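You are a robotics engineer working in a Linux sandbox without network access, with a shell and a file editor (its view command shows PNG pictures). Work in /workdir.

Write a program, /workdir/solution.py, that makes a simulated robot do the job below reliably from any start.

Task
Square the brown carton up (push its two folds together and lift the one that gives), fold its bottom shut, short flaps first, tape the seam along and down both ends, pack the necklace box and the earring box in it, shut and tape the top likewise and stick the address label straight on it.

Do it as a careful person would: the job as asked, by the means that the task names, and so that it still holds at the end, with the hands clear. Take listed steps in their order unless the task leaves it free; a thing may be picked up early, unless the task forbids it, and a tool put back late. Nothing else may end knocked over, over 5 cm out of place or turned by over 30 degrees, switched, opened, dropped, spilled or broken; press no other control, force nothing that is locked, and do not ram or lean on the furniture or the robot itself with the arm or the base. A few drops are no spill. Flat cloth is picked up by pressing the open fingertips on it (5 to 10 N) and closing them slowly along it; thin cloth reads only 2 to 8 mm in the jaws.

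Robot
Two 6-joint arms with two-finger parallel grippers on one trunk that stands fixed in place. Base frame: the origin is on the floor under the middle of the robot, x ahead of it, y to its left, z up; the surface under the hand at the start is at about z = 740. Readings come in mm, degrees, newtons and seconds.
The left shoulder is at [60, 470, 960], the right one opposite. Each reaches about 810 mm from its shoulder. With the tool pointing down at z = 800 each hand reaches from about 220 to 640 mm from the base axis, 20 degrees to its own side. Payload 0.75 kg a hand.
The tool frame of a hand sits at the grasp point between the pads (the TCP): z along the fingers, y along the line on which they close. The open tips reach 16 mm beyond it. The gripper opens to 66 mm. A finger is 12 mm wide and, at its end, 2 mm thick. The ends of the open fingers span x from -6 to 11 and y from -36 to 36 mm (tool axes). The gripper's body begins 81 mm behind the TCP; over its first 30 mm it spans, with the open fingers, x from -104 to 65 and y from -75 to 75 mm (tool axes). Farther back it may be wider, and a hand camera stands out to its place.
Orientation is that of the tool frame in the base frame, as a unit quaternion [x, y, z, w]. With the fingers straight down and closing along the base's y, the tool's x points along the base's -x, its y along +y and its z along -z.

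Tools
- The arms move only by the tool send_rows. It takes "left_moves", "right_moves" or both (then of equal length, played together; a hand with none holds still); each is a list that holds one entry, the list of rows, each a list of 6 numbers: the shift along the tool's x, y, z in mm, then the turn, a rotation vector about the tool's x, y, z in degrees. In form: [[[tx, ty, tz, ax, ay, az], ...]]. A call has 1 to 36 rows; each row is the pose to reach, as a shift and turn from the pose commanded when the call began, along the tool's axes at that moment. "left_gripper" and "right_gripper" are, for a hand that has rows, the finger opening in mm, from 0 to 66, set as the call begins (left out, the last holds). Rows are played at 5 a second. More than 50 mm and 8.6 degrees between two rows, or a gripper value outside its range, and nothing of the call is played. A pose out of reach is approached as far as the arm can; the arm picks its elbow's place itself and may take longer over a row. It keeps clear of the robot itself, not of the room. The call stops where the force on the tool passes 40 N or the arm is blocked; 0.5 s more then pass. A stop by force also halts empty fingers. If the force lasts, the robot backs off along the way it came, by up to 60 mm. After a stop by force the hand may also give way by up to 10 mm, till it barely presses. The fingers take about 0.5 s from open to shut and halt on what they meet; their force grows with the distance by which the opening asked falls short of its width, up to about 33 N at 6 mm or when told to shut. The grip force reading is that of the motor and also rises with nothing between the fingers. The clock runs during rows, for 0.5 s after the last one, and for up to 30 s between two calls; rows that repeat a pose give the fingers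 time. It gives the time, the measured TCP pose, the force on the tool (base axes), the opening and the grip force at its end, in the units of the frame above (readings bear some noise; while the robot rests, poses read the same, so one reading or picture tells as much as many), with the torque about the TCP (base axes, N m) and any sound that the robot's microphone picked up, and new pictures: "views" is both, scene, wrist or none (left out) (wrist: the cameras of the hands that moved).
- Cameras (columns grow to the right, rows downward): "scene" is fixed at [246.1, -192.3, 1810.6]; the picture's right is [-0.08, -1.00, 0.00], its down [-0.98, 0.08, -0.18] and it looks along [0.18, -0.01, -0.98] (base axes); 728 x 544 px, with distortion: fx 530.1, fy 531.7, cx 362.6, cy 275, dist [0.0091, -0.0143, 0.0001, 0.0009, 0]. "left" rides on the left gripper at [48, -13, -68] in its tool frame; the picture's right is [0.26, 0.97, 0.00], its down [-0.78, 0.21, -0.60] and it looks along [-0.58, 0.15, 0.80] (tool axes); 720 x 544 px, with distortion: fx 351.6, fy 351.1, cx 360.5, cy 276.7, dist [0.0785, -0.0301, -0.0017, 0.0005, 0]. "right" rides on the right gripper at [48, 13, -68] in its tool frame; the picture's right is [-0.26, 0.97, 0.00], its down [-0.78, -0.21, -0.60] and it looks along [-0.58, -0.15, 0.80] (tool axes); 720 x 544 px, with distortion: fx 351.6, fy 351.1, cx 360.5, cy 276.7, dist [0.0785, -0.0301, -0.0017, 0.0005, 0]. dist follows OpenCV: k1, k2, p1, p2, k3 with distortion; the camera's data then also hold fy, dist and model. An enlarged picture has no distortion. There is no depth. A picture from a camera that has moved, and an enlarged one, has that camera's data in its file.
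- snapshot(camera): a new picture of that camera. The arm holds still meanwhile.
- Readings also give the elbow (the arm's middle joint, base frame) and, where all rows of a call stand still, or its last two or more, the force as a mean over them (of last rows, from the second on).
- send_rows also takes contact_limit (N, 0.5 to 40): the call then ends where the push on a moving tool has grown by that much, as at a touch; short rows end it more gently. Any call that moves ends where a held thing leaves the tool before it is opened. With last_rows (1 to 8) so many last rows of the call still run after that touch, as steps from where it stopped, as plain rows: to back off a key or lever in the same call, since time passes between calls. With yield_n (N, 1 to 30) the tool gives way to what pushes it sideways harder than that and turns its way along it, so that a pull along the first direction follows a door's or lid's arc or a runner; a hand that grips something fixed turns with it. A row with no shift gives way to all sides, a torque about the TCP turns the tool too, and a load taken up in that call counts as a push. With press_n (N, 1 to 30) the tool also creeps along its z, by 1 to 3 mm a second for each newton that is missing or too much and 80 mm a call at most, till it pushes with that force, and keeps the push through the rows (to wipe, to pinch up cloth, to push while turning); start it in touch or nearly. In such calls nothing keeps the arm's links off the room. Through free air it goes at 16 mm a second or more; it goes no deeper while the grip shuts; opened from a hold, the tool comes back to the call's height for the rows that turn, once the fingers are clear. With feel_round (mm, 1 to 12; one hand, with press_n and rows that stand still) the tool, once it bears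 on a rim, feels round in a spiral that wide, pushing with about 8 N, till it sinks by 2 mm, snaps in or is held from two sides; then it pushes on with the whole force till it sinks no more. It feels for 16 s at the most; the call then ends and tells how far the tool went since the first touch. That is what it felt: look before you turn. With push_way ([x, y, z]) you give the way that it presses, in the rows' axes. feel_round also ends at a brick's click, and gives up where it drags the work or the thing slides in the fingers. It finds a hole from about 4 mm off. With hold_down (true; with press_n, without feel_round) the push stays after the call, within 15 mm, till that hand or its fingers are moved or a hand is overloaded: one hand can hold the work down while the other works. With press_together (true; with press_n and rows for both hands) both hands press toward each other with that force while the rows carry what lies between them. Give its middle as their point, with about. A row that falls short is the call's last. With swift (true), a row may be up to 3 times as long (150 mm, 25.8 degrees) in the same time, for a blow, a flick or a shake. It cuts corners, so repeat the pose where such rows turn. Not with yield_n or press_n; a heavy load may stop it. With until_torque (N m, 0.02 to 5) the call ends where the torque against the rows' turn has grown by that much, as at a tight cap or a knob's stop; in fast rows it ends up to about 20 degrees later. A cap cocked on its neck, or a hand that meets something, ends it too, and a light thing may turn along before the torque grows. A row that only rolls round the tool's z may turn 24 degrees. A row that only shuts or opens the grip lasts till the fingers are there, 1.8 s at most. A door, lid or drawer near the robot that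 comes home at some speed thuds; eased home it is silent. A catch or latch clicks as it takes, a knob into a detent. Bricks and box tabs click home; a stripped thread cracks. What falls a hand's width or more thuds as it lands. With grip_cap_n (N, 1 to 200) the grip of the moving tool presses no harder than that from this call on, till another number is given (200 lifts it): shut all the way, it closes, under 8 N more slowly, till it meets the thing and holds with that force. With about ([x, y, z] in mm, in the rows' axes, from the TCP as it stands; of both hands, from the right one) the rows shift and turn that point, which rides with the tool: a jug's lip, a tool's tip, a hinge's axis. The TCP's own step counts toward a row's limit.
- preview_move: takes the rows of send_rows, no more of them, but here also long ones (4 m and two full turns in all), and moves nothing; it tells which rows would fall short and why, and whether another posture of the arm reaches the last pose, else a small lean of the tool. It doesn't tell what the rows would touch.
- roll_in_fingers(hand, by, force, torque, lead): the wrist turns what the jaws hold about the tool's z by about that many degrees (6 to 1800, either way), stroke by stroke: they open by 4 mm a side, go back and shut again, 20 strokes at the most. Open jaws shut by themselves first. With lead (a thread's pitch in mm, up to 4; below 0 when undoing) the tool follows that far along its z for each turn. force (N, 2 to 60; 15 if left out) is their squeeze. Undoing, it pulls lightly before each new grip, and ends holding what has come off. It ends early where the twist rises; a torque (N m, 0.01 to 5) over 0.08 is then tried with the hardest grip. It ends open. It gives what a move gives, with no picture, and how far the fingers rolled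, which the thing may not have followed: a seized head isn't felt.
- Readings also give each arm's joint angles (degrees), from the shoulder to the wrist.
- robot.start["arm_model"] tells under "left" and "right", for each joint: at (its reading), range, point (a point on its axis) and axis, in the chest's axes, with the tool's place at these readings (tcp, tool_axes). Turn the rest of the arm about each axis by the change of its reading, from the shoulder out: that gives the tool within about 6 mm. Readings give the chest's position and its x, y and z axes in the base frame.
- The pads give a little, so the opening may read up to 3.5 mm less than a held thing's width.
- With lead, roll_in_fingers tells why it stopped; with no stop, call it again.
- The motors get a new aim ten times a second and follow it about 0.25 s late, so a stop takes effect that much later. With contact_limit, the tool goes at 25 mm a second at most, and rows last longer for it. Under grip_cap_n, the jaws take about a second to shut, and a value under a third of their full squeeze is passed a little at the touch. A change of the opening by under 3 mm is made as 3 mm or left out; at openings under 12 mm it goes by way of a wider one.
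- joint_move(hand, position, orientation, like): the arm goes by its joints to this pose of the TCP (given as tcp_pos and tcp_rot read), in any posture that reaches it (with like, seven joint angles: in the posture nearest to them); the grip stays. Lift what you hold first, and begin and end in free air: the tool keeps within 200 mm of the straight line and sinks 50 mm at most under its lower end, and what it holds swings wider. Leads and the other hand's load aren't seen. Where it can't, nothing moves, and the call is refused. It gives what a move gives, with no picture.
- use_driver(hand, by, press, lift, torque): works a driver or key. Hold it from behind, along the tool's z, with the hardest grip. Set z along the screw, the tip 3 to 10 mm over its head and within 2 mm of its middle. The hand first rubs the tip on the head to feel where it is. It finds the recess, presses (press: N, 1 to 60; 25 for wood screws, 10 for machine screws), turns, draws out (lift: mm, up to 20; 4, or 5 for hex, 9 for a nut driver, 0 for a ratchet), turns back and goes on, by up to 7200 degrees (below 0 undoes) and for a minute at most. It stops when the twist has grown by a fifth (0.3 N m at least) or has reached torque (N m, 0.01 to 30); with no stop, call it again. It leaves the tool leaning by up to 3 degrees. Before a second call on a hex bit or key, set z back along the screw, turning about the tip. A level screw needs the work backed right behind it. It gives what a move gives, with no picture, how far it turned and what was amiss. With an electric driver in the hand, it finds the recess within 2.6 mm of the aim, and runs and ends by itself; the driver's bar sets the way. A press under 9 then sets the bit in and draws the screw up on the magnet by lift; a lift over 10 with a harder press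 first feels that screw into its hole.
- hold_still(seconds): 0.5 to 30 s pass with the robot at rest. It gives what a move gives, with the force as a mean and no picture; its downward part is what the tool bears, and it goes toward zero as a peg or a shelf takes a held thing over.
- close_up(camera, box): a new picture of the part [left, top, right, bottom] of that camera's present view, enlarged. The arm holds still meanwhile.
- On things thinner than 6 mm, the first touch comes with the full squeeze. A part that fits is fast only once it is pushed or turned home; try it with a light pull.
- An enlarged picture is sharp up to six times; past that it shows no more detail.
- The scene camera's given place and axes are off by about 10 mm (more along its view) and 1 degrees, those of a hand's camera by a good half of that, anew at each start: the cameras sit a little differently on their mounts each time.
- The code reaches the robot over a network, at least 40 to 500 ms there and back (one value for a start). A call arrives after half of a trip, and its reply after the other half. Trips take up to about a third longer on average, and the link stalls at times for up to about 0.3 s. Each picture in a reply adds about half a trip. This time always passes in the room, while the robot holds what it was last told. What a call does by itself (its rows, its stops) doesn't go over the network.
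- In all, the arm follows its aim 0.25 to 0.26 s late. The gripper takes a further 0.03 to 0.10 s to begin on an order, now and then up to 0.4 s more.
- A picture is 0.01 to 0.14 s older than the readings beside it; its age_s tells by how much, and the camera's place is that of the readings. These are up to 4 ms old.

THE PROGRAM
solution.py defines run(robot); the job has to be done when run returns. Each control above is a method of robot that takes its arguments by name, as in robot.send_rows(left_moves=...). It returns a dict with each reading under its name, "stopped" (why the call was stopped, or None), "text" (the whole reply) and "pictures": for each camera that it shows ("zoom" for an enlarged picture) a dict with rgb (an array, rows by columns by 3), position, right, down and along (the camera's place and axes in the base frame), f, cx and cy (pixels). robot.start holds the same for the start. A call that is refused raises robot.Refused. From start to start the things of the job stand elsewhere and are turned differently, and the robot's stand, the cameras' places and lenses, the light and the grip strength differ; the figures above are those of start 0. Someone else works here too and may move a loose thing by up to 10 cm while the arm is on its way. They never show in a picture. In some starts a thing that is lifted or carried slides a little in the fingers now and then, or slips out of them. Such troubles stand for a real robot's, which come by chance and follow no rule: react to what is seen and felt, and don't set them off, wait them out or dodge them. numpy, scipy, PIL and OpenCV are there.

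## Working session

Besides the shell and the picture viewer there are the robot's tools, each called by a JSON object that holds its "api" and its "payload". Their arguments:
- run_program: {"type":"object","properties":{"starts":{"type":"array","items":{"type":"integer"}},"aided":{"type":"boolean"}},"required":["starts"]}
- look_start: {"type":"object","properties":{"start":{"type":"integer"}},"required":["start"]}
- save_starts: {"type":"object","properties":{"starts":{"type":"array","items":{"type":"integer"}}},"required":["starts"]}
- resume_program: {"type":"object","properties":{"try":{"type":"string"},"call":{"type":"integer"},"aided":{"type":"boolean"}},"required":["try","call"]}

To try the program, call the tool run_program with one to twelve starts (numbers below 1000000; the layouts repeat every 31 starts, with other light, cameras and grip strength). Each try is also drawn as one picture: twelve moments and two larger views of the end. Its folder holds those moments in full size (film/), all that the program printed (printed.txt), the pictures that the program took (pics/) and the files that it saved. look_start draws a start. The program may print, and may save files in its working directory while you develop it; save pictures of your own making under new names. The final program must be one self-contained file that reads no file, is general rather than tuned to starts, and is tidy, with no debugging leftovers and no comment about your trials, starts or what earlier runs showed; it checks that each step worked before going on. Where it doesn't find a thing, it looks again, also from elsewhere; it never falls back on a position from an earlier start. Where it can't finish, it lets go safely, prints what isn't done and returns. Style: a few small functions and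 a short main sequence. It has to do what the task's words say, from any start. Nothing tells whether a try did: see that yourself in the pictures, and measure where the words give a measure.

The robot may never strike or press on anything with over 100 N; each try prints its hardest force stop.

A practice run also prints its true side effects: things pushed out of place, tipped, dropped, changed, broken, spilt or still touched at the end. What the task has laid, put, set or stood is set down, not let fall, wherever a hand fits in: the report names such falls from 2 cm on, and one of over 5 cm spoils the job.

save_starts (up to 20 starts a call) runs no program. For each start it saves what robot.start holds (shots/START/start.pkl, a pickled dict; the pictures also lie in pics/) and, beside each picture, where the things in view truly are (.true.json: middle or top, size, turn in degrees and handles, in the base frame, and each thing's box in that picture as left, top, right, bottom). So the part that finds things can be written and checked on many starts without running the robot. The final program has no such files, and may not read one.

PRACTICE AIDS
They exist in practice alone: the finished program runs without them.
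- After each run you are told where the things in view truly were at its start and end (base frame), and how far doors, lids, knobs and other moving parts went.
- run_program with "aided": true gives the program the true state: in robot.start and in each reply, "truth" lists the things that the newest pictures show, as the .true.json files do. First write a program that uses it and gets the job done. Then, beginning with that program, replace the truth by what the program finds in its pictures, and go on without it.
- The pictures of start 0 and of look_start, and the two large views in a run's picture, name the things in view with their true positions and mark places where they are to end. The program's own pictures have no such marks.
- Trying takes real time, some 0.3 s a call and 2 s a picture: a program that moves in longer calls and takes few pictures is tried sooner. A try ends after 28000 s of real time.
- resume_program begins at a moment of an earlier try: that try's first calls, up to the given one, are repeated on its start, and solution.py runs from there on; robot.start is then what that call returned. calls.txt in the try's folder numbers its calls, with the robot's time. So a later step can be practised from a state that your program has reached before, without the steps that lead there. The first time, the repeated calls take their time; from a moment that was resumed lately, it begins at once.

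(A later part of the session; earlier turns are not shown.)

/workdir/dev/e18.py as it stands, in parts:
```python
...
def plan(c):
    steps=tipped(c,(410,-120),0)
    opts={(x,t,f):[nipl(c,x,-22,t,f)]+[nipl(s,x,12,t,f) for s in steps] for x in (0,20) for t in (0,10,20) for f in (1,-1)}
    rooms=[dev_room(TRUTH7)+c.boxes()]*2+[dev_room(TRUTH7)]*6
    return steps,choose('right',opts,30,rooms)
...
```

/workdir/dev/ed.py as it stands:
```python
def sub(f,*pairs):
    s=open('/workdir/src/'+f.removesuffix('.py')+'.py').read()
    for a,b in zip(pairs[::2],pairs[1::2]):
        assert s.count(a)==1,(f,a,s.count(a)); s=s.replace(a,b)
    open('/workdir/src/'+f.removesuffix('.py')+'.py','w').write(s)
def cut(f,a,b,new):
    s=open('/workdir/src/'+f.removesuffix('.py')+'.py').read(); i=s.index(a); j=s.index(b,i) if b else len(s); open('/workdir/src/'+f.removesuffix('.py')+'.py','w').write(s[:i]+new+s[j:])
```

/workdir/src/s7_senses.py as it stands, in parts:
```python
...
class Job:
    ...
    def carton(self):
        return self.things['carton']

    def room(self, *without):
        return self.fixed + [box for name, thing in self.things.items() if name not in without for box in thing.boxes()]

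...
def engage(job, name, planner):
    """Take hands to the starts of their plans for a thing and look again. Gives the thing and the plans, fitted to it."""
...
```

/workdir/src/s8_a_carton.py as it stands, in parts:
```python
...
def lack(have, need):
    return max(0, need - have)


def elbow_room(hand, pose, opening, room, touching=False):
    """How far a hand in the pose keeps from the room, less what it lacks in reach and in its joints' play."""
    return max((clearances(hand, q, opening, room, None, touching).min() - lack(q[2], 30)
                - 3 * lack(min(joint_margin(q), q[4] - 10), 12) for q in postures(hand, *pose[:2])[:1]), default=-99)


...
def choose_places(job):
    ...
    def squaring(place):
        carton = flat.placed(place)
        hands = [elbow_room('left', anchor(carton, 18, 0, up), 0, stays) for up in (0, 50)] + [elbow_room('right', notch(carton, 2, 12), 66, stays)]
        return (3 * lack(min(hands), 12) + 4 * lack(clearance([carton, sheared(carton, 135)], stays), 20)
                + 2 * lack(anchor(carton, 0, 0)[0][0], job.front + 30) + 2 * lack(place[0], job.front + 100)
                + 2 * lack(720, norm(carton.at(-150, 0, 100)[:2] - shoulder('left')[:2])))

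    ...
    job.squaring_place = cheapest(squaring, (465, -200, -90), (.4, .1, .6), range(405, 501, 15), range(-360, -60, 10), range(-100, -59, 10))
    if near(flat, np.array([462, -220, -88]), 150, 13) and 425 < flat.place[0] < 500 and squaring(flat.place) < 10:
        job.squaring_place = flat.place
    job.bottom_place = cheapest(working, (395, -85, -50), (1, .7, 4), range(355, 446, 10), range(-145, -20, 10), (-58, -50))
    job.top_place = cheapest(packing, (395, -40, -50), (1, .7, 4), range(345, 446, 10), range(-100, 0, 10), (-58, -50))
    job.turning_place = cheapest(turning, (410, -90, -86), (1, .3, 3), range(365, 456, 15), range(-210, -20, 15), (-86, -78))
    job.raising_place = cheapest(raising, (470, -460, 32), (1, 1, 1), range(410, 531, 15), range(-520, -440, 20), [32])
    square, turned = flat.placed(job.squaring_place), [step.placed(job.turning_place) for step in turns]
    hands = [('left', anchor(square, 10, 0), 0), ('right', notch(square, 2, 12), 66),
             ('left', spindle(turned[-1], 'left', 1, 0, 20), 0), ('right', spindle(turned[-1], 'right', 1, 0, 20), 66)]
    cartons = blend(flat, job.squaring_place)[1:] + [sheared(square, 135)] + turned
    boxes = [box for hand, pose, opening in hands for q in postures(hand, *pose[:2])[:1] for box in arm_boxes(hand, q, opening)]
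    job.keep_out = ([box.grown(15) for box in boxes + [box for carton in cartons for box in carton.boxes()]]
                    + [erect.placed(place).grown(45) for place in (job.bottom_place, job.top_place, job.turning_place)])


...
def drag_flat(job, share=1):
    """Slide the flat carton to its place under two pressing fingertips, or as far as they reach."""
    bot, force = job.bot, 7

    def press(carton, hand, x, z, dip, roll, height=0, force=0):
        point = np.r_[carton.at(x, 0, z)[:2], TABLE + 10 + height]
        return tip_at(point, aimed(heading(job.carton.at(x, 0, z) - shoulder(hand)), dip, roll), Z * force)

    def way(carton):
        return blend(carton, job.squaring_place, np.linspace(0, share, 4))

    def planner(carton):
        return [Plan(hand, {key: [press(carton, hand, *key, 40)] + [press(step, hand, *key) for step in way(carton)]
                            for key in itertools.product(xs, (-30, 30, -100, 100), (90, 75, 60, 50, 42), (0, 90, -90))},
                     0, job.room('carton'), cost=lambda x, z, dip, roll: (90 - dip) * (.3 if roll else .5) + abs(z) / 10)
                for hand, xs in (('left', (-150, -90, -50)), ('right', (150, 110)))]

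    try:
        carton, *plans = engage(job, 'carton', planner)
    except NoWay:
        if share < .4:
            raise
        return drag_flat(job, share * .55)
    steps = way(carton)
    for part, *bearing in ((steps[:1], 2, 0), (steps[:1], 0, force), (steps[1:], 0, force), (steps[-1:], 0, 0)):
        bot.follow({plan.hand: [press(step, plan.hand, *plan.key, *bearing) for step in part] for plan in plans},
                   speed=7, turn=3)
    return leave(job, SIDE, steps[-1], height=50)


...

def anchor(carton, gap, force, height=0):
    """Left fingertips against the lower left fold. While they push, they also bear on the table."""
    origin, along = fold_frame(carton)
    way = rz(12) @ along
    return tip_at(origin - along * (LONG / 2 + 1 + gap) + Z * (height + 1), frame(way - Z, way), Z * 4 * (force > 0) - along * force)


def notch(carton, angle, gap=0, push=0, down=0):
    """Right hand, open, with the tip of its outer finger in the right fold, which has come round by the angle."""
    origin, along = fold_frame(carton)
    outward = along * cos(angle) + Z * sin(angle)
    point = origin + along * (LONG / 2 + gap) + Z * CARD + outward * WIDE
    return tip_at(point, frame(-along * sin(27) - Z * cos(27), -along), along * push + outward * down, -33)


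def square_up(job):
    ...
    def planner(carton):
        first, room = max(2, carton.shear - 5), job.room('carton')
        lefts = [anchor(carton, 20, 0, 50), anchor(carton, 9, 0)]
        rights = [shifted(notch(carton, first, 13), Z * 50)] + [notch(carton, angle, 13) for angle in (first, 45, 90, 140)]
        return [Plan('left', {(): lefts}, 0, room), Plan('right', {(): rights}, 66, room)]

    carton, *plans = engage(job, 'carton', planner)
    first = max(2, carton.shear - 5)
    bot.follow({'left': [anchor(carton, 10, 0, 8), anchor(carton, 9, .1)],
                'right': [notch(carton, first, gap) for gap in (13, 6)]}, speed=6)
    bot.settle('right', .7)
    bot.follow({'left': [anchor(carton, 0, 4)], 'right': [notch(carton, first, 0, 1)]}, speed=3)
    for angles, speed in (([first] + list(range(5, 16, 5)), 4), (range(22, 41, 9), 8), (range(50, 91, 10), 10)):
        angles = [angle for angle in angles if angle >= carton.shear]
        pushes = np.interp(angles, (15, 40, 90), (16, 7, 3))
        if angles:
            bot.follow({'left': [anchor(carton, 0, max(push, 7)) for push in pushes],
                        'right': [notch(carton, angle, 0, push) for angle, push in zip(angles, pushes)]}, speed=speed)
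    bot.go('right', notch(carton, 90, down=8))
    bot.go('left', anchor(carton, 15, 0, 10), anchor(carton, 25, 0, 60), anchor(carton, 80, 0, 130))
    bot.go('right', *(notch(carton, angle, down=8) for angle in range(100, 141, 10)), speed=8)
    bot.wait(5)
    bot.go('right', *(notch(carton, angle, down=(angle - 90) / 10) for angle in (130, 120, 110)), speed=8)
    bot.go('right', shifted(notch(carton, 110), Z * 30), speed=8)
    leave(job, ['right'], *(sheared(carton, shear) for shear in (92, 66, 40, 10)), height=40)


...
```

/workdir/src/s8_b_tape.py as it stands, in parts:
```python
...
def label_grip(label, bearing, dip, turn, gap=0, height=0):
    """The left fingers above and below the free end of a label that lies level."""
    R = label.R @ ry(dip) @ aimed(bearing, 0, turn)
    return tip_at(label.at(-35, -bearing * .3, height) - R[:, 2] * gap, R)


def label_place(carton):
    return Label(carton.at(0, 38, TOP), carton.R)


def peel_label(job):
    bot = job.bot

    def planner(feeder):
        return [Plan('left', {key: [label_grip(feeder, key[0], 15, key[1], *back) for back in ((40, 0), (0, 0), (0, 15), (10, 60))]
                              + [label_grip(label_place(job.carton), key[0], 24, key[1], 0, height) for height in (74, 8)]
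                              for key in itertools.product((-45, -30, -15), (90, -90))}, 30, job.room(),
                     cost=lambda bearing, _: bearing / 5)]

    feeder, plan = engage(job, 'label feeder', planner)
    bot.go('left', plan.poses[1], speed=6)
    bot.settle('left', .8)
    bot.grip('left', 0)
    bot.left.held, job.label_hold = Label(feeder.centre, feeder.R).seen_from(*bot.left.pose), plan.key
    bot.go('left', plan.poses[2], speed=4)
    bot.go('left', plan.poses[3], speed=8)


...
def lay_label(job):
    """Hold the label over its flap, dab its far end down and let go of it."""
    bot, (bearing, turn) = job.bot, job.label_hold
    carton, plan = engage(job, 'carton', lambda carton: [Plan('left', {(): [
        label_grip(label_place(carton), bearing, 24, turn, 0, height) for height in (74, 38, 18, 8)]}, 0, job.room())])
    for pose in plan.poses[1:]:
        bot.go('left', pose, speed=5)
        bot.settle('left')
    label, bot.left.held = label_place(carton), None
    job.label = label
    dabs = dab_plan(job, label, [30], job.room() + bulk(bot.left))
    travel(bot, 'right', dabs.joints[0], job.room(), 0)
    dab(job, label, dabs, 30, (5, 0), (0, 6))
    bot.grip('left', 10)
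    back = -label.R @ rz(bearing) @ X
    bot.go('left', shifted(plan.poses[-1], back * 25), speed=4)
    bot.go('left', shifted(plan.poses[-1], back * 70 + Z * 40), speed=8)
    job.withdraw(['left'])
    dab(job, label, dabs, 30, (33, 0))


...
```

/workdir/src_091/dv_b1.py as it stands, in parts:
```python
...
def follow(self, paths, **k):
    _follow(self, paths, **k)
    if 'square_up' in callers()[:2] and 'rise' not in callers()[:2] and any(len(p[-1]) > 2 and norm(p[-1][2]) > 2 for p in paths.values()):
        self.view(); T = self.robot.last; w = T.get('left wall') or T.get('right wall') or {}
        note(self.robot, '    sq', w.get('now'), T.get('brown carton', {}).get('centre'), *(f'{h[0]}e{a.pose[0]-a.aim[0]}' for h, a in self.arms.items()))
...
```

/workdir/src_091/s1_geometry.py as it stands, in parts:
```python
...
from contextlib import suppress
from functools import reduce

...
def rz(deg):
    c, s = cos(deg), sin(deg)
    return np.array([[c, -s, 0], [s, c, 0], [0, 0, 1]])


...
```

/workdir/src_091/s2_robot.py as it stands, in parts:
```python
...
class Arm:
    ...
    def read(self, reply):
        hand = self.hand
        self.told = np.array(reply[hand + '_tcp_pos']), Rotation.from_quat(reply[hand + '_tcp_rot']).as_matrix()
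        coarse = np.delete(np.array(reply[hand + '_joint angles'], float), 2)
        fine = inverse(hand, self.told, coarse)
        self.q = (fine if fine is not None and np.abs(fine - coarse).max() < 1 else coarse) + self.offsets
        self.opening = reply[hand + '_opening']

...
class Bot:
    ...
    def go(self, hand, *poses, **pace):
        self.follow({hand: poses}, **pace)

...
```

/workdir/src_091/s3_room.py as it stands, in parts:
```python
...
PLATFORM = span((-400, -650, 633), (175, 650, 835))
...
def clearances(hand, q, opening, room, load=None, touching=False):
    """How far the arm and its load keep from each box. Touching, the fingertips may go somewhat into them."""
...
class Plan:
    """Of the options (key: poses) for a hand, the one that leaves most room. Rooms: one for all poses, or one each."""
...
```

View /workdir/shots/22/pics/000_scene.png

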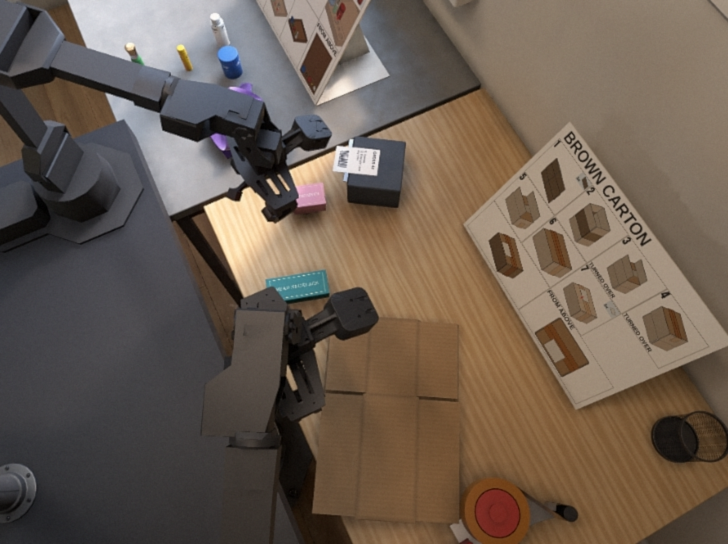

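```bash
cd /workdir; cat dev/ed.py; cat > /tmp/e.py <<'E'
exec(open('dev/ed.py').read())
A='src/s8_a_carton.py'; B='src/s8_b_tape.py'
sub(A,"return max((clearances(hand, q, opening, room, None, touching).min() - lack(q[2], 30)","return max((min(30, clearances(hand, q, opening, room, None, touching).min()) - lack(q[2], 30)")
sub(A,"""        hands = [elbow_room('left', anchor(carton, 18, 0, up), 0, stays) for up in (0, 50)] + [elbow_room('right', notch(carton, 2, 12), 66, stays)]
        return (3 * lack(min(hands), 12) + 4""","""        left = max(min(elbow_room('left', anchor(carton, swing, 18, 0, up), 0, stays + [PLATFORM]) for up in (0, 50)) for swing in (0, 12))
        return (3 * lack(min(left, elbow_room('right', notch(carton, 2, 12), 66, stays)), 12) + 4""")
sub(A,"anchor(carton, 0, 0)[0][0]","anchor(carton, 0, 0, 0)[0][0]")
sub(A,"anchor(square, 10, 0)","anchor(square, 6, 10, 0)")
sub(A,"def anchor(carton, gap, force, height=0):","def anchor(carton, swing, gap, force, height=0):")
sub(A,"way = rz(12) @ along","way = rz(swing) @ along")
sub(A,"""        lefts = [anchor(carton, 20, 0, 50), anchor(carton, 9, 0)]
""","""        lefts = {(swing,): [anchor(carton, swing, 20, 0, 50), anchor(carton, swing, 9, 0)] for swing in (-12, 0, 12, 24)}
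""")
sub(A,"return [Plan('left', {(): lefts}, 0, room), Plan('right', {(): rights}, 66, room)]","return [Plan('left', lefts, 0, room, cost=lambda swing: abs(swing) / 4), Plan('right', {(): rights}, 66, room)]")
sub(A,"""    carton, *plans = engage(job, 'carton', planner)
    first = max(2, carton.shear - 5)
    bot.follow({'left': [anchor(carton, 10, 0, 8), anchor(carton, 9, .1)],""","""    carton, plan, _ = engage(job, 'carton', planner)
    first, left = max(2, carton.shear - 5), partial(anchor, carton, *plan.key)
    bot.follow({'left': [left(10, 0, 8), left(9, .1)],""")
sub(A,"{'left': [anchor(carton, 0, 4)],","{'left': [left(0, 4)],")
sub(A,"[anchor(carton, 0, max(push, 7)) for push in pushes]","[left(0, max(push, 7)) for push in pushes]")
sub(A,"bot.go('left', anchor(carton, 15, 0, 10), anchor(carton, 25, 0, 60), anchor(carton, 80, 0, 130))","bot.go('left', left(15, 0, 10), left(25, 0, 60), left(80, 0, 130))")
sub('src/s1_geometry.py',"from functools import reduce","from functools import partial, reduce")
cut(B,"def peel_label(job):","    feeder, plan = engage(job, 'label feeder', planner)",'''def laying_plan(job, carton, bearing, turn):
    return Plan('left', {(): [label_grip(label_place(carton), bearing, 24, turn, 0, height) for height in (74, 38, 18, 8)]}, 0, job.room())


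def peel_label(job):
    bot = job.bot

    def cost(bearing, turn):
        with suppress(NoWay):
            return lack(laying_plan(job, job.carton, bearing, turn).score, 5) + abs(bearing + 30) / 5
        return np.inf

    def planner(feeder):
        options = {key: [label_grip(feeder, key[0], 15, key[1], *back) for back in ((40, 0), (0, 0), (0, 15), (10, 60))]
                   for key in itertools.product((-45, -30, -15, 0, 15), (90, -90))}
        return [Plan('left', options, 30, job.room(), cost=cost)]

''')
sub(B,"""lambda carton: [Plan('left', {(): [
        label_grip(label_place(carton), bearing, 24, turn, 0, height) for height in (74, 38, 18, 8)]}, 0, job.room())])""","lambda carton: [laying_plan(job, carton, bearing, turn)])")
E
python3 /tmp/e.py; sed -n '/^def laying_plan/,/^def dab_plan/p' src/s8_b_tape.py; grep -h "plan peel_label\|plan lay_label" runs/09[01]_*/log.txt
```

```text
def sub(f,*pairs):
    s=open('/workdir/src/'+f.removesuffix('.py')+'.py').read()
    for a,b in zip(pairs[::2],pairs[1::2]):
        assert s.count(a)==1,(f,a,s.count(a)); s=s.replace(a,b)
    open('/workdir/src/'+f.removesuffix('.py')+'.py','w').write(s)
def cut(f,a,b,new):
    s=open('/workdir/src/'+f.removesuffix('.py')+'.py').read(); i=s.index(a); j=s.index(b,i) if b else len(s); open('/workdir/src/'+f.removesuffix('.py')+'.py','w').write(s[:i]+new+s[j:])
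599 1542s     plan peel_label l -3 (-45,90)
612 1565s     plan lay_label l 9 ()
620 1571s     plan lay_label l 9 ()
570 1420s     plan peel_label l -1 (-30,90)
583 1441s     plan lay_label l 4 ()
567 1461s     plan peel_label l -3 (-15,90)
578 1482s     plan lay_label l 6 ()Traceback (most recent call last):
  File "/tmp/e.py", line 3, in <module>
    sub(A,"return max((clearances(hand, q, opening, room, None, touching).min() - lack(q[2], 30)","return max((min(30, clearances(hand, q, opening, room, None, touching).min()) - lack(q[2], 30)")
    ~~~^^^^^^^^^^^^^^^^^^^^^^^^^^^^^^^^^^^^^^^^^^^^^^^^^^^^^^^^^^^^^^^^^^^^^^^^^^^^^^^^^^^^^^^^^^^^^^^^^^^^^^^^^^^^^^^^^^^^^^^^^^^^^^^^^^^^^^^^^^^^^^^^^^^^^^^^^^^^^^^^^^^^^^^^^^^^^^^^^^^^^^^^^^^^
  File "<string>", line 2, in sub
FileNotFoundError: [Errno 2] No such file or directory: '/workdir/src/src/s8_a_carton.py'
```

```bash
cd /workdir; sed -i "s#'src/s8_a_carton.py'#'s8_a_carton'#; s#'src/s8_b_tape.py'#'s8_b_tape'#; s#'src/s1_geometry.py'#'s1_geometry'#" /tmp/e.py; python3 /tmp/e.py;  sed -n '/^def laying_plan/,/^def dab_plan/p' src/s8_b_tape.py; (OMP_NUM_THREADS=1 python3 dev/dry.py > /tmp/dry.txt 2>&1 &); nproc; sleep 500; cat /tmp/dry.txt
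```

```text
def laying_plan(job, carton, bearing, turn):
    return Plan('left', {(): [label_grip(label_place(carton), bearing, 24, turn, 0, height) for height in (74, 38, 18, 8)]}, 0, job.room())


def peel_label(job):
    bot = job.bot

    def cost(bearing, turn):
        with suppress(NoWay):
            return lack(laying_plan(job, job.carton, bearing, turn).score, 5) + abs(bearing + 30) / 5
        return np.inf

    def planner(feeder):
        options = {key: [label_grip(feeder, key[0], 15, key[1], *back) for back in ((40, 0), (0, 0), (0, 15), (10, 60))]
                   for key in itertools.product((-45, -30, -15, 0, 15), (90, -90))}
        return [Plan('left', options, 30, job.room(), cost=cost)]

    feeder, plan = engage(job, 'label feeder', planner)
    bot.go('left', plan.poses[1], speed=6)
    bot.settle('left', .8)
    bot.grip('left', 0)
    bot.left.held, job.label_hold = Label(feeder.centre, feeder.R).seen_from(*bot.left.pose), plan.key
    bot.go('left', plan.poses[2], speed=4)
    bot.go('left', plan.poses[3], speed=8)


def dab_plan(job, label, xs, room):
2
1 sq [ 465. -280.  -90.] b [395. -85. -50.] top [395. -40. -50.] t [410. -90. -86.]  staged 2 56s 
     low {} hits {'sweep': 3, 'lay_label.l.carton': -2}
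0 sq [ 465. -280.  -90.] b [395. -85. -50.] top [395. -40. -50.] t [410. -90. -86.]  staged 2 60s 
     low {'drag_flat.l': -22, 'peel_label.l': -7} hits {'peel_label.l.carton': -2, 'lay_label.l.carton': -2}
2 sq [ 465. -180.  -90.] b [395. -85. -50.] top [395. -40. -50.] t [410. -90. -86.]  staged 1 50s 
     low {} hits {'lay_label.l.carton': 0}
3 sq [ 465. -280.  -90.] b [395. -85. -50.] top [395. -40. -50.] t [410. -90. -86.]  staged 1 53s 
     low {} hits {'lay_label.l.carton': 0}
4 sq [ 465. -180.  -90.] b [395. -85. -50.] top [395. -40. -50.] t [410. -90. -86.]  staged 1 50s 
     low {} hits {'lay_label.l.carton': -2}
5 sq [ 465. -280.  -90.] b [395. -85. -50.] top [395. -50. -50.] t [ 410. -210.  -86.]  staged 1 50s 
     low {} hits {'lay_label.l.carton': 0}
6 sq [ 465. -190.  -80.] b [395. -85. -50.] top [395. -40. -50.] t [410. -90. -86.]  staged 1 48s 
     low {} hits {'lay_label.l.carton': -2}
7 sq [ 465. -170.  -90.] b [395. -85. -50.] top [395. -40. -50.] t [410. -90. -86.]  staged 1 50s 
     low {} hits {'lay_label.l.carton': -2}
8 sq [ 465. -290.  -90.] b [395. -85. -50.] top [375. -40. -50.] t [410. -90. -86.]  staged 2 56s 
     low {'clasp.l': -9} hits {'clasp.l.label ': -5, 'lay_label.l.carton': -2}
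9 sq [ 465. -280.  -90.] b [395. -85. -50.] top [395. -40. -50.] t [410. -90. -86.]  staged 1 50s 
     low {'drag_flat.l': -22} hits {'lay_label.l.carton': -2}
10 sq [439. -87. -81.] b [395. -85. -50.] top [395. -40. -50.] t [410. -90. -86.]  staged 1 43s 
     low {} hits {'lay_label.l.carton': -2}
11 sq [ 480. -129.  -85.] b [415. -85. -50.] top [415. -40. -50.] t [410. -90. -86.]  staged 1 43s 
     low {} hits {'lay_label.l.carton': -2}
12 sq [ 465. -190.  -80.] b [395. -85. -50.] top [395. -40. -50.] t [410. -90. -86.]  staged 1 46s 
     low {} hits {'lay_label.l.carton': 0}
13 sq [ 465. -280.  -90.] b [395. -85. -50.] top [395. -40. -50.] t [410. -90. -86.]  staged 2 56s 
     low {'pick_item.l': -7} hits {'pick_item.l.label ': 2, 'lay_label.l.carton': -2}
14 sq [ 465. -180.  -90.] b [395. -85. -50.] top [395. -40. -50.] t [410. -90. -86.]  staged 1 45s 
     low {} hits {'lay_label.l.carton': 0}
15 sq [ 465. -180.  -90.] b [395. -85. -50.] top [395. -40. -50.] t [410. -90. -86.]  staged 1 46s 
     low {} hits {'lay_label.l.carton': -1}
16 sq [ 465. -190.  -80.] b [395. -85. -50.] top [395. -40. -50.] t [410. -90. -86.]  staged 1 58s 
     low {} hits {'lay_label.l.carton': -2}
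17 sq [ 465. -180.  -90.] b [395. -85. -50.] top [395. -40. -50.] t [410. -90. -86.]  staged 2 50s 
     low {} hits {'lay_label.l.carton': 0}
18 sq [ 465. -280.  -90.] b [395. -85. -50.] top [395. -40. -50.] t [410. -90. -86.]  staged 1 44s 
     low {} hits {'lay_label.l.carton': -2}
```

```bash
cd /workdir; sleep 270; tail -n +39 /tmp/dry.txt; pgrep -f dry.py | wc -l
```

```text
19 sq [ 430. -177.  -84.] b [395. -85. -50.] top [395. -40. -50.] t [410. -90. -86.]  staged 2 47s 
     low {} hits {'lay_label.l.carton': -1}
20 sq [ 465. -190.  -80.] b [395. -85. -50.] top [395. -40. -50.] t [410. -90. -86.]  staged 2 43s 
     low {} hits {'lay_label.l.carton': -1}
21 sq [ 405. -360.  -90.] b [ 385. -125.  -50.] top [365. -60. -50.] t [ 410. -210.  -86.]  staged 1 67s 
     low {'drag_flat.l': -20, 'move_by_flap.r': -6} hits {'peel_label.l.carton': -2, 'lay_label.l.carton': 0}
22 sq [ 465. -180.  -90.] b [395. -85. -50.] top [395. -40. -50.] t [410. -90. -86.]  staged 1 45s 
     low {} hits {'lay_label.l.carton': -1}
23 sq [ 465. -280.  -90.] b [395. -85. -50.] top [395. -40. -50.] t [ 410. -105.  -86.]  staged 2 44s 
     low {} hits {'lay_label.l.carton': -2}
24 sq [ 465. -190.  -80.] b [395. -85. -50.] top [395. -40. -50.] t [410. -90. -86.]  staged 0 40s 
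     low {} hits {'lay_label.l.carton': -1}
25 sq [ 450. -290.  -90.] b [395. -85. -50.] top [395. -40. -50.] t [410. -90. -86.]  staged 1 44s 
     low {} hits {'lay_label.l.carton': 0}
26 sq [ 465. -280.  -90.] b [395. -85. -50.] top [395. -40. -50.] t [410. -90. -86.]  staged 2 50s 
     low {'pick_item.l': -6} hits {'peel_label.l.fixed': 1, 'lay_label.l.carton': -2}
27 sq [ 425. -141.  -83.] b [395. -85. -50.] top [395. -40. -50.] t [410. -90. -86.]  staged 1 39s 
     low {} hits {'lay_label.l.carton': -2}
28 sq [ 465. -190.  -80.] b [395. -85. -50.] top [395. -40. -50.] t [410. -90. -86.]  staged 2 41s 
     low {} hits {'lay_label.l.carton': 0}
29 sq [ 465. -180.  -90.] b [395. -85. -50.] top [395. -40. -50.] t [410. -90. -86.]  staged 1 38s 
     low {} hits {'lay_label.l.carton': 0}
30 sq [ 436. -195.  -80.] b [395. -85. -50.] top [395. -40. -50.] t [410. -90. -86.]  staged 1 40s 
     low {} hits {'lay_label.l.carton': -1}
0
```

```bash
cd /workdir; ls -d runs/091* runs/090*
RECOVER=4 EXTRA=b1 ./mkr; python3 -c "import ast;ast.parse(open('solution.py').read())"; cp -r src src_092
```

```text
runs/090_start0
runs/090_start11
runs/090_start13
runs/090_start2
runs/090_start21
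runs/090_start5
runs/090_start7
runs/090_start9
runs/091_start1
runs/091_start12
runs/091_start13
runs/091_start15
runs/091_start22
runs/091_start27
runs/091_start3
runs/091_start4
runs/091_start7
runs/091_start8
```

{"api": "run_program", "payload": {"starts": [3,7,8,12,15,21,22,27,30,4,9,11], "aided": true}}

```text
start 3: the program ran to its end; ended at 2956 s after 1256 calls; force stops 0; side effects: none; picture: runs/092_start3/film.png
truly, at the start (base frame, mm): brown carton middle [462.0, -119.0, 742.0], turned -68.0 degrees; necklace box middle [415.0, 78.0, 755.0], turned -114.0 degrees; brown carton inside top [421.0, -136.0, 818.0], turned -68.0 degrees; earring box middle [337.0, 200.0, 757.0], turned -150.0 degrees; address label middle [602.0, 91.0, 815.0], turned -80.0 degrees; brown carton left bottom flap middle [372.0, -123.0, 748.0], turned to 0.0 degrees (shut 90.0, open 0.0); brown carton front bottom flap middle [380.0, -152.0, 742.0], turned to 0.0 degrees (shut 90.0, open 0.0); brown carton left wall middle [451.0, -91.0, 748.0], turned to 2.0 degrees (shut 90.0, open 0.0); brown carton back bottom flap middle [435.0, -291.0, 751.0], turned to 0.0 degrees (shut 90.0, open 0.0); duster middle [386.0, 402.0, 760.0], its own corners [[372.0, 421.0, 741.0], [335.0, 330.0, 746.0], [440.0, 340.0, 741.0], [442.0, 512.0, 741.0]], 18% lying open; brown carton back wall middle [518.0, -259.0, 751.0], turned to 178.0 degrees (shut 90.0, open 0.0); brown carton left top flap middle [530.0, -60.0, 748.0], turned to 0.0 degrees (shut 90.0, open 0.0); label feeder middle [639.0, 98.0, 777.0], turned -80.0 degrees; brown carton front top flap middle [545.0, -86.0, 742.0], turned to 0.0 degrees (shut 90.0, open 0.0); brown carton back top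 flap middle [600.0, -226.0, 751.0], turned to 0.0 degrees (shut 90.0, open 0.0); silver dip jar middle [435.0, 550.0, 770.0], turned -90.0 degrees
truly, at the end (base frame, mm): brown carton middle [449.0, 19.0, 792.0], turned -46.0 degrees; address label middle [417.0, -3.0, 845.0], turned -136.0 degrees
truly, parts that move: brown carton left bottom flap turns from 90 (shut) to 0 (open) degrees: 0 at the start, 0 to 159.8 on the way, 89.7 at the end; brown carton front bottom flap turns from 90 (shut) to 0 (open) degrees: 0 at the start, -2.4 to 90.5 on the way, 90 at the end; brown carton left wall turns from 90 (shut) to 0 (open) degrees: 2 at the start, 2 to 135 on the way, 88.2 at the end; brown carton back bottom flap turns from 90 (shut) to 0 (open) degrees: 0 at the start, -4.4 to 90.6 on the way, 90 at the end; brown carton back wall turns from 90 (shut) to 0 (open) degrees: 178 at the start, 45 to 178 on the way, 91.8 at the end; brown carton left top flap turns from 90 (shut) to 0 (open) degrees: 0 at the start, 0 to 144 on the way, 90.7 at the end; brown carton front top flap turns from 90 (shut) to 0 (open) degrees: 0 at the start, -39.4 to 90.4 on the way, 90.3 at the end; brown carton back top flap turns from 90 (shut) to 0 (open) degrees: 0 at the start, -37.1 to 90.6 on the way, 90.4 at the end
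  STOP 786s call 342 stopped in row 2 (right hand): the held thing left the tool; the commanded pose is now the
  call 442 ['release_gun', 'leave', '_logged_measure', 'measure']
Trying again: the tape gun is not seen.
  call 743 ['shut_top', 'shut_and_tape']
Trying again: a part of the seam has no tape.
  call 850 ['shut_top', 'shut_and_tape']
Trying again: a part of the seam has no tape.
  call 983 ['shut_top', 'shut_and_tape']
Trying again: a part of the seam has no tape.
  call 1096 ['shut_top', 'shut_and_tape']
Trying again: a part of the seam has no tape.
  SHORT 2862s call 1201 ["left hand out of reach, approached as far as the arm can: row 11 (row 11: the arm can't take that pose from this posture; short by 18.0 mm and 6.0 deg"]
ALL STEPS RAN
calls 1256 robot s 2951 real s 7312 cpu 965 MB 697

start 7: the program ran to its end; ended at 2285 s after 876 calls; force stops 0; side effects: none; picture: runs/092_start7/film.png
truly, at the start (base frame, mm): brown carton middle [415.0, -60.0, 742.0], turned -89.0 degrees; necklace box middle [366.0, 119.0, 755.0], turned -120.0 degrees; brown carton inside top [371.0, -61.0, 818.0], turned -89.0 degrees; earring box middle [341.0, 282.0, 757.0], turned -69.0 degrees; address label middle [501.0, 226.0, 815.0], turned -122.0 degrees; label feeder middle [533.0, 206.0, 777.0], turned -122.0 degrees; brown carton left bottom flap middle [330.0, -32.0, 748.0], turned to 0.0 degrees (shut 90.0, open 0.0); brown carton front bottom flap middle [327.0, -62.0, 742.0], turned to 0.0 degrees (shut 90.0, open 0.0); brown carton left wall middle [415.0, -30.0, 748.0], turned to 2.0 degrees (shut 90.0, open 0.0); brown carton back bottom flap middle [330.0, -212.0, 751.0], turned to 0.0 degrees (shut 90.0, open 0.0);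 brown carton back wall middle [419.0, -210.0, 751.0], turned to 178.0 degrees (shut 90.0, open 0.0); brown carton left top flap middle [500.0, -28.0, 748.0], turned to 0.0 degrees (shut 90.0, open 0.0); brown carton front top flap middle [504.0, -58.0, 742.0], turned to 0.0 degrees (shut 90.0, open 0.0); brown carton back top flap middle [508.0, -208.0, 751.0], turned to 0.0 degrees (shut 90.0, open 0.0); duster middle [336.0, 502.0, 760.0], its own corners [[322.0, 521.0, 741.0], [285.0, 430.0, 746.0], [390.0, 440.0, 741.0], [392.0, 612.0, 741.0]], 18% lying open
truly, at the end (base frame, mm): brown carton middle [451.0, 13.0, 792.0], turned -50.0 degrees; address label middle [423.0, -11.0, 845.0], turned -139.0 degrees
truly, parts that move: brown carton left bottom flap turns from 90 (shut) to 0 (open) degrees: 0 at the start, 0 to 158.3 on the way, 89.7 at the end; brown carton front bottom flap turns from 90 (shut) to 0 (open) degrees: 0 at the start, -2.4 to 90.6 on the way, 90 at the end; brown carton left wall turns from 90 (shut) to 0 (open) degrees: 2 at the start, 2 to 135 on the way, 88.4 at the end; brown carton back bottom flap turns from 90 (shut) to 0 (open) degrees: 0 at the start, -3.6 to 90.7 on the way, 90 at the end; brown carton back wall turns from 90 (shut) to 0 (open) degrees: 178 at the start, 45 to 178 on the way, 91.6 at the end; brown carton left top flap turns from 90 (shut) to 0 (open) degrees: 0 at the start, 0 to 159.1 on the way, 95.1 at the end; brown carton front top flap turns from 90 (shut) to 0 (open) degrees: 0 at the start, -35.2 to 90.5 on the way, 90.4 at the end; brown carton back top flap turns from 90 (shut) to 0 (open) degrees: 0 at the start, -40.3 to 90.5 on the way, 90.3 at the end
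  STOP 591s call 238 stopped in row 2 (right hand): the held thing left the tool; the commanded pose is now the
  call 592 ['shut_top', 'shut_and_tape', 'tape_far_half']
Trying again: the tape does not hold the flaps.
  call 685 ['shut_top', 'shut_and_tape', 'tape_far_half']
Trying again: the tape does not hold the flaps.
ALL STEPS RAN
calls 876 robot s 2278 real s 5404 cpu 495 MB 393

start 8: the program ran to its end; ended at 1926 s after 717 calls; force stops 0; side effects: none; picture: runs/092_start8/film.png
truly, at the start (base frame, mm): brown carton middle [429.0, -135.0, 742.0], turned -93.0 degrees; necklace box middle [293.0, 44.0, 755.0], turned 175.0 degrees; brown carton inside top [384.0, -133.0, 818.0], turned -93.0 degrees; earring box middle [383.0, 49.0, 757.0], turned -175.0 degrees; address label middle [477.0, 121.0, 815.0], turned -114.0 degrees; brown carton back wall middle [420.0, -285.0, 751.0], turned to 178.0 degrees (shut 90.0, open 0.0); brown carton back bottom flap middle [331.0, -280.0, 751.0], turned to 0.0 degrees (shut 90.0, open 0.0); brown carton back top flap middle [508.0, -290.0, 751.0], turned to 0.0 degrees (shut 90.0, open 0.0); brown carton front bottom flap middle [340.0, -130.0, 742.0], turned to 0.0 degrees (shut 90.0, open 0.0); brown carton left wall middle [431.0, -105.0, 748.0], turned to 2.0 degrees (shut 90.0, open 0.0); brown carton left bottom flap middle [346.0, -100.0, 748.0], turned to 0.0 degrees (shut 90.0, open 0.0); brown carton front top flap middle [518.0, -141.0, 742.0], turned to 0.0 degrees (shut 90.0, open 0.0); brown carton left top flap middle [515.0, -111.0, 748.0], turned to 0.0 degrees (shut 90.0, open 0.0); red tape gun middle [486.0, -464.0, 769.0], turned 2.0 degrees; label feeder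 middle [511.0, 105.0, 777.0], turned -114.0 degrees; carton leaflet middle [792.0, -149.0, 873.0], turned -86.0 degrees
truly, at the end (base frame, mm): brown carton middle [435.0, 1.0, 792.0], turned -53.0 degrees; address label middle [409.0, -19.0, 846.0], turned -142.0 degrees
truly, parts that move: brown carton back wall turns from 90 (shut) to 0 (open) degrees: 178 at the start, 45 to 178 on the way, 92.3 at the end; brown carton back bottom flap turns from 90 (shut) to 0 (open) degrees: 0 at the start, -3.5 to 90.6 on the way, 90 at the end; brown carton back top flap turns from 90 (shut) to 0 (open) degrees: 0 at the start, -40.7 to 90.4 on the way, 90.3 at the end; brown carton front bottom flap turns from 90 (shut) to 0 (open) degrees: 0 at the start, -2.3 to 90.5 on the way, 90 at the end; brown carton left wall turns from 90 (shut) to 0 (open) degrees: 2 at the start, 2 to 135 on the way, 87.7 at the end; brown carton left bottom flap turns from 90 (shut) to 0 (open) degrees: 0 at the start, 0 to 160.7 on the way, 89.7 at the end; brown carton front top flap turns from 90 (shut) to 0 (open) degrees: 0 at the start, -39.4 to 90.5 on the way, 90.4 at the end; brown carton left top flap turns from 90 (shut) to 0 (open) degrees: 0 at the start, 0 to 160 on the way, 97.2 at the end
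  call 115 ['room_and_flip', 'make_room', 'clear_the_way', 'pick_item']
Trying again: the necklace box has moved.
  STOP 652s call 257 stopped in row 2 (right hand): the held thing left the tool; the commanded pose is now the
ALL STEPS RAN
calls 717 robot s 1919 real s 4562 cpu 431 MB 397

start 12: the program ran to its end; ended at 2057 s after 793 calls; force stops 1, the hardest at 40 N; side effects: none; picture: runs/092_start12/film.png
truly, at the start (base frame, mm): brown carton middle [502.0, -131.0, 742.0], turned -117.0 degrees; necklace box middle [397.0, 148.0, 755.0], turned 124.0 degrees; brown carton inside top [462.0, -111.0, 818.0], turned -117.0 degrees; earring box middle [541.0, 213.0, 757.0], turned -92.0 degrees; address label middle [605.0, 92.0, 815.0], turned -95.0 degrees; brown carton back bottom flap middle [356.0, -225.0, 751.0], turned to 0.0 degrees (shut 90.0, open 0.0); brown carton front bottom flap middle [423.0, -91.0, 742.0], turned to 0.0 degrees (shut 90.0, open 0.0); brown carton left bottom flap middle [440.0, -66.0, 748.0], turned to 0.0 degrees (shut 90.0, open 0.0); brown carton back wall middle [435.0, -265.0, 751.0], turned to 178.0 degrees (shut 90.0, open 0.0); brown carton left wall middle [516.0, -104.0, 748.0], turned to 2.0 degrees (shut 90.0, open 0.0); duster middle [435.0, 452.0, 760.0], its own corners [[422.0, 471.0, 741.0], [384.0, 380.0, 746.0], [490.0, 391.0, 741.0], [491.0, 562.0, 741.0]], 18% lying open; label feeder middle [643.0, 89.0, 777.0], turned -95.0 degrees; brown carton back top flap middle [514.0, -305.0, 751.0], turned to 0.0 degrees (shut 90.0, open 0.0); brown carton left top flap middle [592.0, -142.0, 748.0], turned to 0.0 degrees (shut 90.0, open 0.0); brown carton front top flap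 middle [582.0, -171.0, 742.0], turned to 0.0 degrees (shut 90.0, open 0.0)
truly, at the end (base frame, mm): brown carton middle [466.0, -182.0, 742.0], turned -92.0 degrees; necklace box middle [409.0, 242.0, 755.0], turned -136.0 degrees; brown carton inside top [422.0, -181.0, 818.0], turned -92.0 degrees; earring box middle [541.0, 213.0, 757.0], turned -92.0 degrees; address label middle [605.0, 92.0, 815.0], turned -95.0 degrees
truly, parts that move: brown carton back bottom flap turns from 90 (shut) to 0 (open) degrees: 0 at the start, 0 to 0.7 on the way, 0.4 at the end; brown carton front bottom flap turns from 90 (shut) to 0 (open) degrees: 0 at the start, -0.2 to 0 on the way, 0 at the end; brown carton left bottom flap turns from 90 (shut) to 0 (open) degrees: 0 at the start, 0 to 0.4 on the way, 0.3 at the end; brown carton back wall turns from 90 (shut) to 0 (open) degrees: 178 at the start, 178 to 178 on the way, 178 at the end; brown carton left wall turns from 90 (shut) to 0 (open) degrees: 2 at the start, 2 to 2.1 on the way, 2 at the end; brown carton back top flap turns from 90 (shut) to 0 (open) degrees: 0 at the start, 0 to 0.7 on the way, 0.4 at the end; brown carton left top flap turns from 90 (shut) to 0 (open) degrees: 0 at the start, 0 to 0.4 on the way, 0.3 at the end; brown carton front top flap turns from 90 (shut) to 0 (open) degrees: 0 at the start, -0.3 to 0 on the way, 0 at the end
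  STOP 455s call 201 stopped in row 9 (right hand): the force on the tool passed its limit at 40 N (the reading
  call 203 ['square_up', 'follow', 'follow', 'play']
Trying again: stopped in row 9 (right hand): the force on the tool passed its limit at 40 N (the readings are from after the stop).
  call 340 ['square_carton']
Trying again: square up did not work.
  SHORT 1201s call 479 ["left hand out of reach, approached as far as the arm can: row 13 (row 13: the arm can't take that pose from this posture; short by 22.0 mm and 5.0 deg"]
  call 487 ['square_carton']
Trying again: square up did not work.
  call 630 ['square_carton']
Trying again: square up did not work.
  call 790 ['square_carton']
FAILED 2 square the carton up Trouble('square up did not work')
calls 793 robot s 2037 real s 5867 cpu 1872 MB 695

start 15: the program ran to its end; ended at 2532 s after 946 calls; force stops 3, the hardest at 40 N; side effects: none; picture: runs/092_start15/film.png
truly, at the start (base frame, mm): brown carton middle [401.0, -67.0, 742.0], turned -97.0 degrees; necklace box middle [377.0, 185.0, 755.0], turned -130.0 degrees; brown carton inside top [357.0, -62.0, 818.0], turned -97.0 degrees; earring box middle [332.0, 294.0, 757.0], turned 110.0 degrees; address label middle [520.0, 235.0, 815.0], turned -89.0 degrees; brown carton left bottom flap middle [321.0, -27.0, 748.0], turned to 0.0 degrees (shut 90.0, open 0.0); brown carton front bottom flap middle [313.0, -56.0, 742.0], turned to 0.0 degrees (shut 90.0, open 0.0); brown carton left wall middle [405.0, -37.0, 748.0], turned to 2.0 degrees (shut 90.0, open 0.0); brown carton back bottom flap middle [294.0, -205.0, 751.0], turned to 0.0 degrees (shut 90.0, open 0.0); label feeder middle [558.0, 235.0,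 777.0], turned -89.0 degrees; brown carton back wall middle [382.0, -216.0, 751.0], turned to 178.0 degrees (shut 90.0, open 0.0); brown carton left top flap middle [489.0, -48.0, 748.0], turned to 0.0 degrees (shut 90.0, open 0.0); brown carton front top flap middle [489.0, -79.0, 742.0], turned to 0.0 degrees (shut 90.0, open 0.0); duster middle [336.0, 502.0, 760.0], its own corners [[322.0, 521.0, 741.0], [285.0, 430.0, 746.0], [390.0, 440.0, 741.0], [392.0, 612.0, 741.0]], 18% lying open; brown carton back top flap middle [470.0, -227.0, 751.0], turned to 0.0 degrees (shut 90.0, open 0.0)
truly, at the end (base frame, mm): brown carton middle [443.0, 6.0, 792.0], turned -51.0 degrees; address label middle [413.0, -20.0, 845.0], turned -141.0 degrees
truly, parts that move: brown carton left bottom flap turns from 90 (shut) to 0 (open) degrees: 0 at the start, 0 to 159 on the way, 89.7 at the end; brown carton front bottom flap turns from 90 (shut) to 0 (open) degrees: 0 at the start, -2.2 to 90.5 on the way, 90 at the end; brown carton left wall turns from 90 (shut) to 0 (open) degrees: 2 at the start, 2 to 135 on the way, 88 at the end; brown carton back bottom flap turns from 90 (shut) to 0 (open) degrees: 0 at the start, -3.1 to 90.5 on the way, 90 at the end; brown carton back wall turns from 90 (shut) to 0 (open) degrees: 178 at the start, 45 to 178 on the way, 92 at the end; brown carton left top flap turns from 90 (shut) to 0 (open) degrees: 0 at the start, 0 to 161.3 on the way, 96 at the end; brown carton front top flap turns from 90 (shut) to 0 (open) degrees: 0 at the start, -34.3 to 90.4 on the way, 90.3 at the end; brown carton back top flap turns from 90 (shut) to 0 (open) degrees: 0 at the start, -38.6 to 90.4 on the way, 90.2 at the end
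  STOP 559s call 213 stopped in row 1 (right hand): the held thing left the tool; the commanded pose is now the
  STOP 1505s call 534 stopped in row 2 (right hand): the held thing left the tool; the commanded pose is now the
  STOP 1733s call 612 stopped in row 2 (right hand): the force on the tool passed its limit at 40 N (the reading
  call 614 ['go', 'follow', 'follow', 'play']
Trying again: stopped in row 2 (right hand): the force on the tool passed its limit at 40 N (the readings are from after the stop).
  STOP 1744s call 622 stopped in row 3 (right hand): the force on the tool passed its limit at 40 N (the reading
  call 624 ['go', 'follow', 'follow', 'play']
Trying again: stopped in row 3 (right hand): the force on the tool passed its limit at 40 N (the readings are from after the stop).
  STOP 1758s call 633 stopped in row 3 (right hand): the force on the tool passed its limit at 40 N (the reading
  call 635 ['go', 'follow', 'follow', 'play']
Trying again: stopped in row 3 (right hand): the force on the tool passed its limit at 40 N (the readings are from after the stop).
  call 841 ['stick_label', 'press_label', '_logged_measure', 'measure']
Trying again: the label is not seen.
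  call 867 ['stick_label', 'press_label', '_logged_measure', 'measure']
Trying again: the label is not seen.
  call 893 ['stick_label', 'press_label', '_logged_measure', 'measure']
Trying again: the label is not seen.
  call 918 ['stick_label', 'press_label', '_logged_measure', 'measure']
Trying again: the label is not seen.
  call 943 ['stick_label', 'press_label', '_logged_measure', 'measure']
FAILED 8 stick the label on Lost('the label is not seen')
calls 946 robot s 2521 real s 5657 cpu 597 MB 458

start 21: the program ran to its end; ended at 570 s after 218 calls; force stops 2, the hardest at 40 N; side effects: none; picture: runs/092_start21/film.png
truly, at the start (base frame, mm): brown carton middle [447.0, -250.0, 742.0], turned -85.0 degrees; necklace box middle [397.0, -26.0, 755.0], turned 73.0 degrees; brown carton inside top [403.0, -254.0, 818.0], turned -85.0 degrees; earring box middle [521.0, 131.0, 757.0], turned 166.0 degrees; address label middle [522.0, -11.0, 815.0], turned -103.0 degrees; brown carton left bottom flap middle [360.0, -228.0, 748.0], turned to 0.0 degrees (shut 90.0, open 0.0); brown carton front bottom flap middle [359.0, -258.0, 742.0], turned to 0.0 degrees (shut 90.0, open 0.0); brown carton left wall middle [445.0, -220.0, 748.0], turned to 2.0 degrees (shut 90.0, open 0.0); brown carton back bottom flap middle [373.0, -407.0, 751.0], turned to 0.0 degrees (shut 90.0, open 0.0); brown carton back wall middle [462.0, -399.0, 751.0], turned to 178.0 degrees (shut 90.0, open 0.0); brown carton left top flap middle [529.0, -212.0, 748.0], turned to 0.0 degrees (shut 90.0, open 0.0); brown carton front top flap middle [536.0, -241.0, 742.0], turned to 0.0 degrees (shut 90.0, open 0.0); label feeder middle [559.0, -19.0, 777.0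], turned -103.0 degrees; brown carton back top flap middle [550.0, -391.0, 751.0], turned to 0.0 degrees (shut 90.0, open 0.0)
truly, at the end (base frame, mm): brown carton middle [416.0, -290.0, 742.0], turned -93.0 degrees; necklace box middle [395.0, 148.0, 755.0], turned 45.0 degrees; brown carton inside top [371.0, -287.0, 818.0], turned -93.0 degrees; earring box middle [521.0, 131.0, 757.0], turned 166.0 degrees; address label middle [522.0, -11.0, 815.0], turned -103.0 degrees
truly, parts that move: brown carton left bottom flap turns from 90 (shut) to 0 (open) degrees: 0 at the start, 0 to 0.5 on the way, 0.4 at the end; brown carton front bottom flap turns from 90 (shut) to 0 (open) degrees: 0 at the start, -0.1 to 0 on the way, 0 at the end; brown carton left wall turns from 90 (shut) to 0 (open) degrees: 2 at the start, 2 to 2.2 on the way, 2 at the end; brown carton back bottom flap turns from 90 (shut) to 0 (open) degrees: 0 at the start, 0 to 0 on the way, 0 at the end; brown carton back wall turns from 90 (shut) to 0 (open) degrees: 178 at the start, 177.8 to 178 on the way, 178 at the end; brown carton left top flap turns from 90 (shut) to 0 (open) degrees: 0 at the start, 0 to 0 on the way, 0 at the end; brown carton front top flap turns from 90 (shut) to 0 (open) degrees: 0 at the start, 0 to 0.1 on the way, 0.1 at the end; brown carton back top flap turns from 90 (shut) to 0 (open) degrees: 0 at the start, 0 to 0 on the way, 0 at the end
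  STOP 370s call 130 stopped in row 9 (left hand): the force on the tool passed its limit at 40 N (the readings
  call 132 ['square_up', 'follow', 'follow', 'play']
Trying again: stopped in row 9 (left hand): the force on the tool passed its limit at 40 N (the readings are from after the stop).
  STOP 450s call 165 stopped in row 8 (left hand): the force on the tool passed its limit at 40 N (the readings
  call 167 ['square_up', 'follow', 'follow', 'play']
Trying again: stopped in row 8 (left hand): the force on the tool passed its limit at 40 N (the readings are from after the stop).
  call 187 ['engage', 'planner', '_logged_plan', '__init__']
Trying again: the left hand has no room to work.
  call 201 ['engage', 'planner', '_logged_plan', '__init__']
Trying again: the left hand has no room to work.
  call 215 ['engage', 'planner', '_logged_plan', '__init__']
FAILED 2 square the carton up NoWay('the left hand has no room to work')
calls 218 robot s 542 real s 1513 cpu 198 MB 399

start 22: the program ran to its end; ended at 2069 s after 790 calls; force stops 1, the hardest at 40 N; side effects: none; picture: runs/092_start22/film.png
truly, at the start (base frame, mm): brown carton middle [441.0, -93.0, 742.0], turned -120.0 degrees; necklace box middle [350.0, 136.0, 755.0], turned -107.0 degrees; brown carton inside top [403.0, -70.0, 818.0], turned -120.0 degrees; earring box middle [451.0, 307.0, 757.0], turned 72.0 degrees; address label middle [568.0, 312.0, 815.0], turned -124.0 degrees; label feeder middle [599.0, 291.0, 777.0], turned -124.0 degrees; brown carton left bottom flap middle [383.0, -24.0, 748.0], turned to 0.0 degrees (shut 90.0, open 0.0); brown carton back bottom flap middle [289.0, -177.0, 751.0], turned to 0.0 degrees (shut 90.0, open 0.0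); brown carton front bottom flap middle [365.0, -48.0, 742.0], turned to 0.0 degrees (shut 90.0, open 0.0); brown carton back wall middle [365.0, -222.0, 751.0], turned to 178.0 degrees (shut 90.0, open 0.0); brown carton left wall middle [457.0, -67.0, 748.0], turned to 2.0 degrees (shut 90.0, open 0.0); duster middle [386.0, 552.0, 760.0], its own corners [[372.0, 571.0, 741.0], [335.0, 480.0, 746.0], [440.0, 490.0, 741.0], [442.0, 662.0, 741.0]], 18% lying open; brown carton back top flap middle [442.0, -267.0, 751.0], turned to 0.0 degrees (shut 90.0, open 0.0); brown carton left top flap middle [530.0, -110.0, 748.0], turned to 0.0 degrees (shut 90.0, open 0.0); brown carton front top flap middle [518.0, -138.0, 742.0], turned to 0.0 degrees (shut 90.0, open 0.0)
truly, at the end (base frame, mm): brown carton middle [466.0, 26.0, 792.0], turned -50.0 degrees; address label middle [433.0, 0.0, 845.0], turned -139.0 degrees
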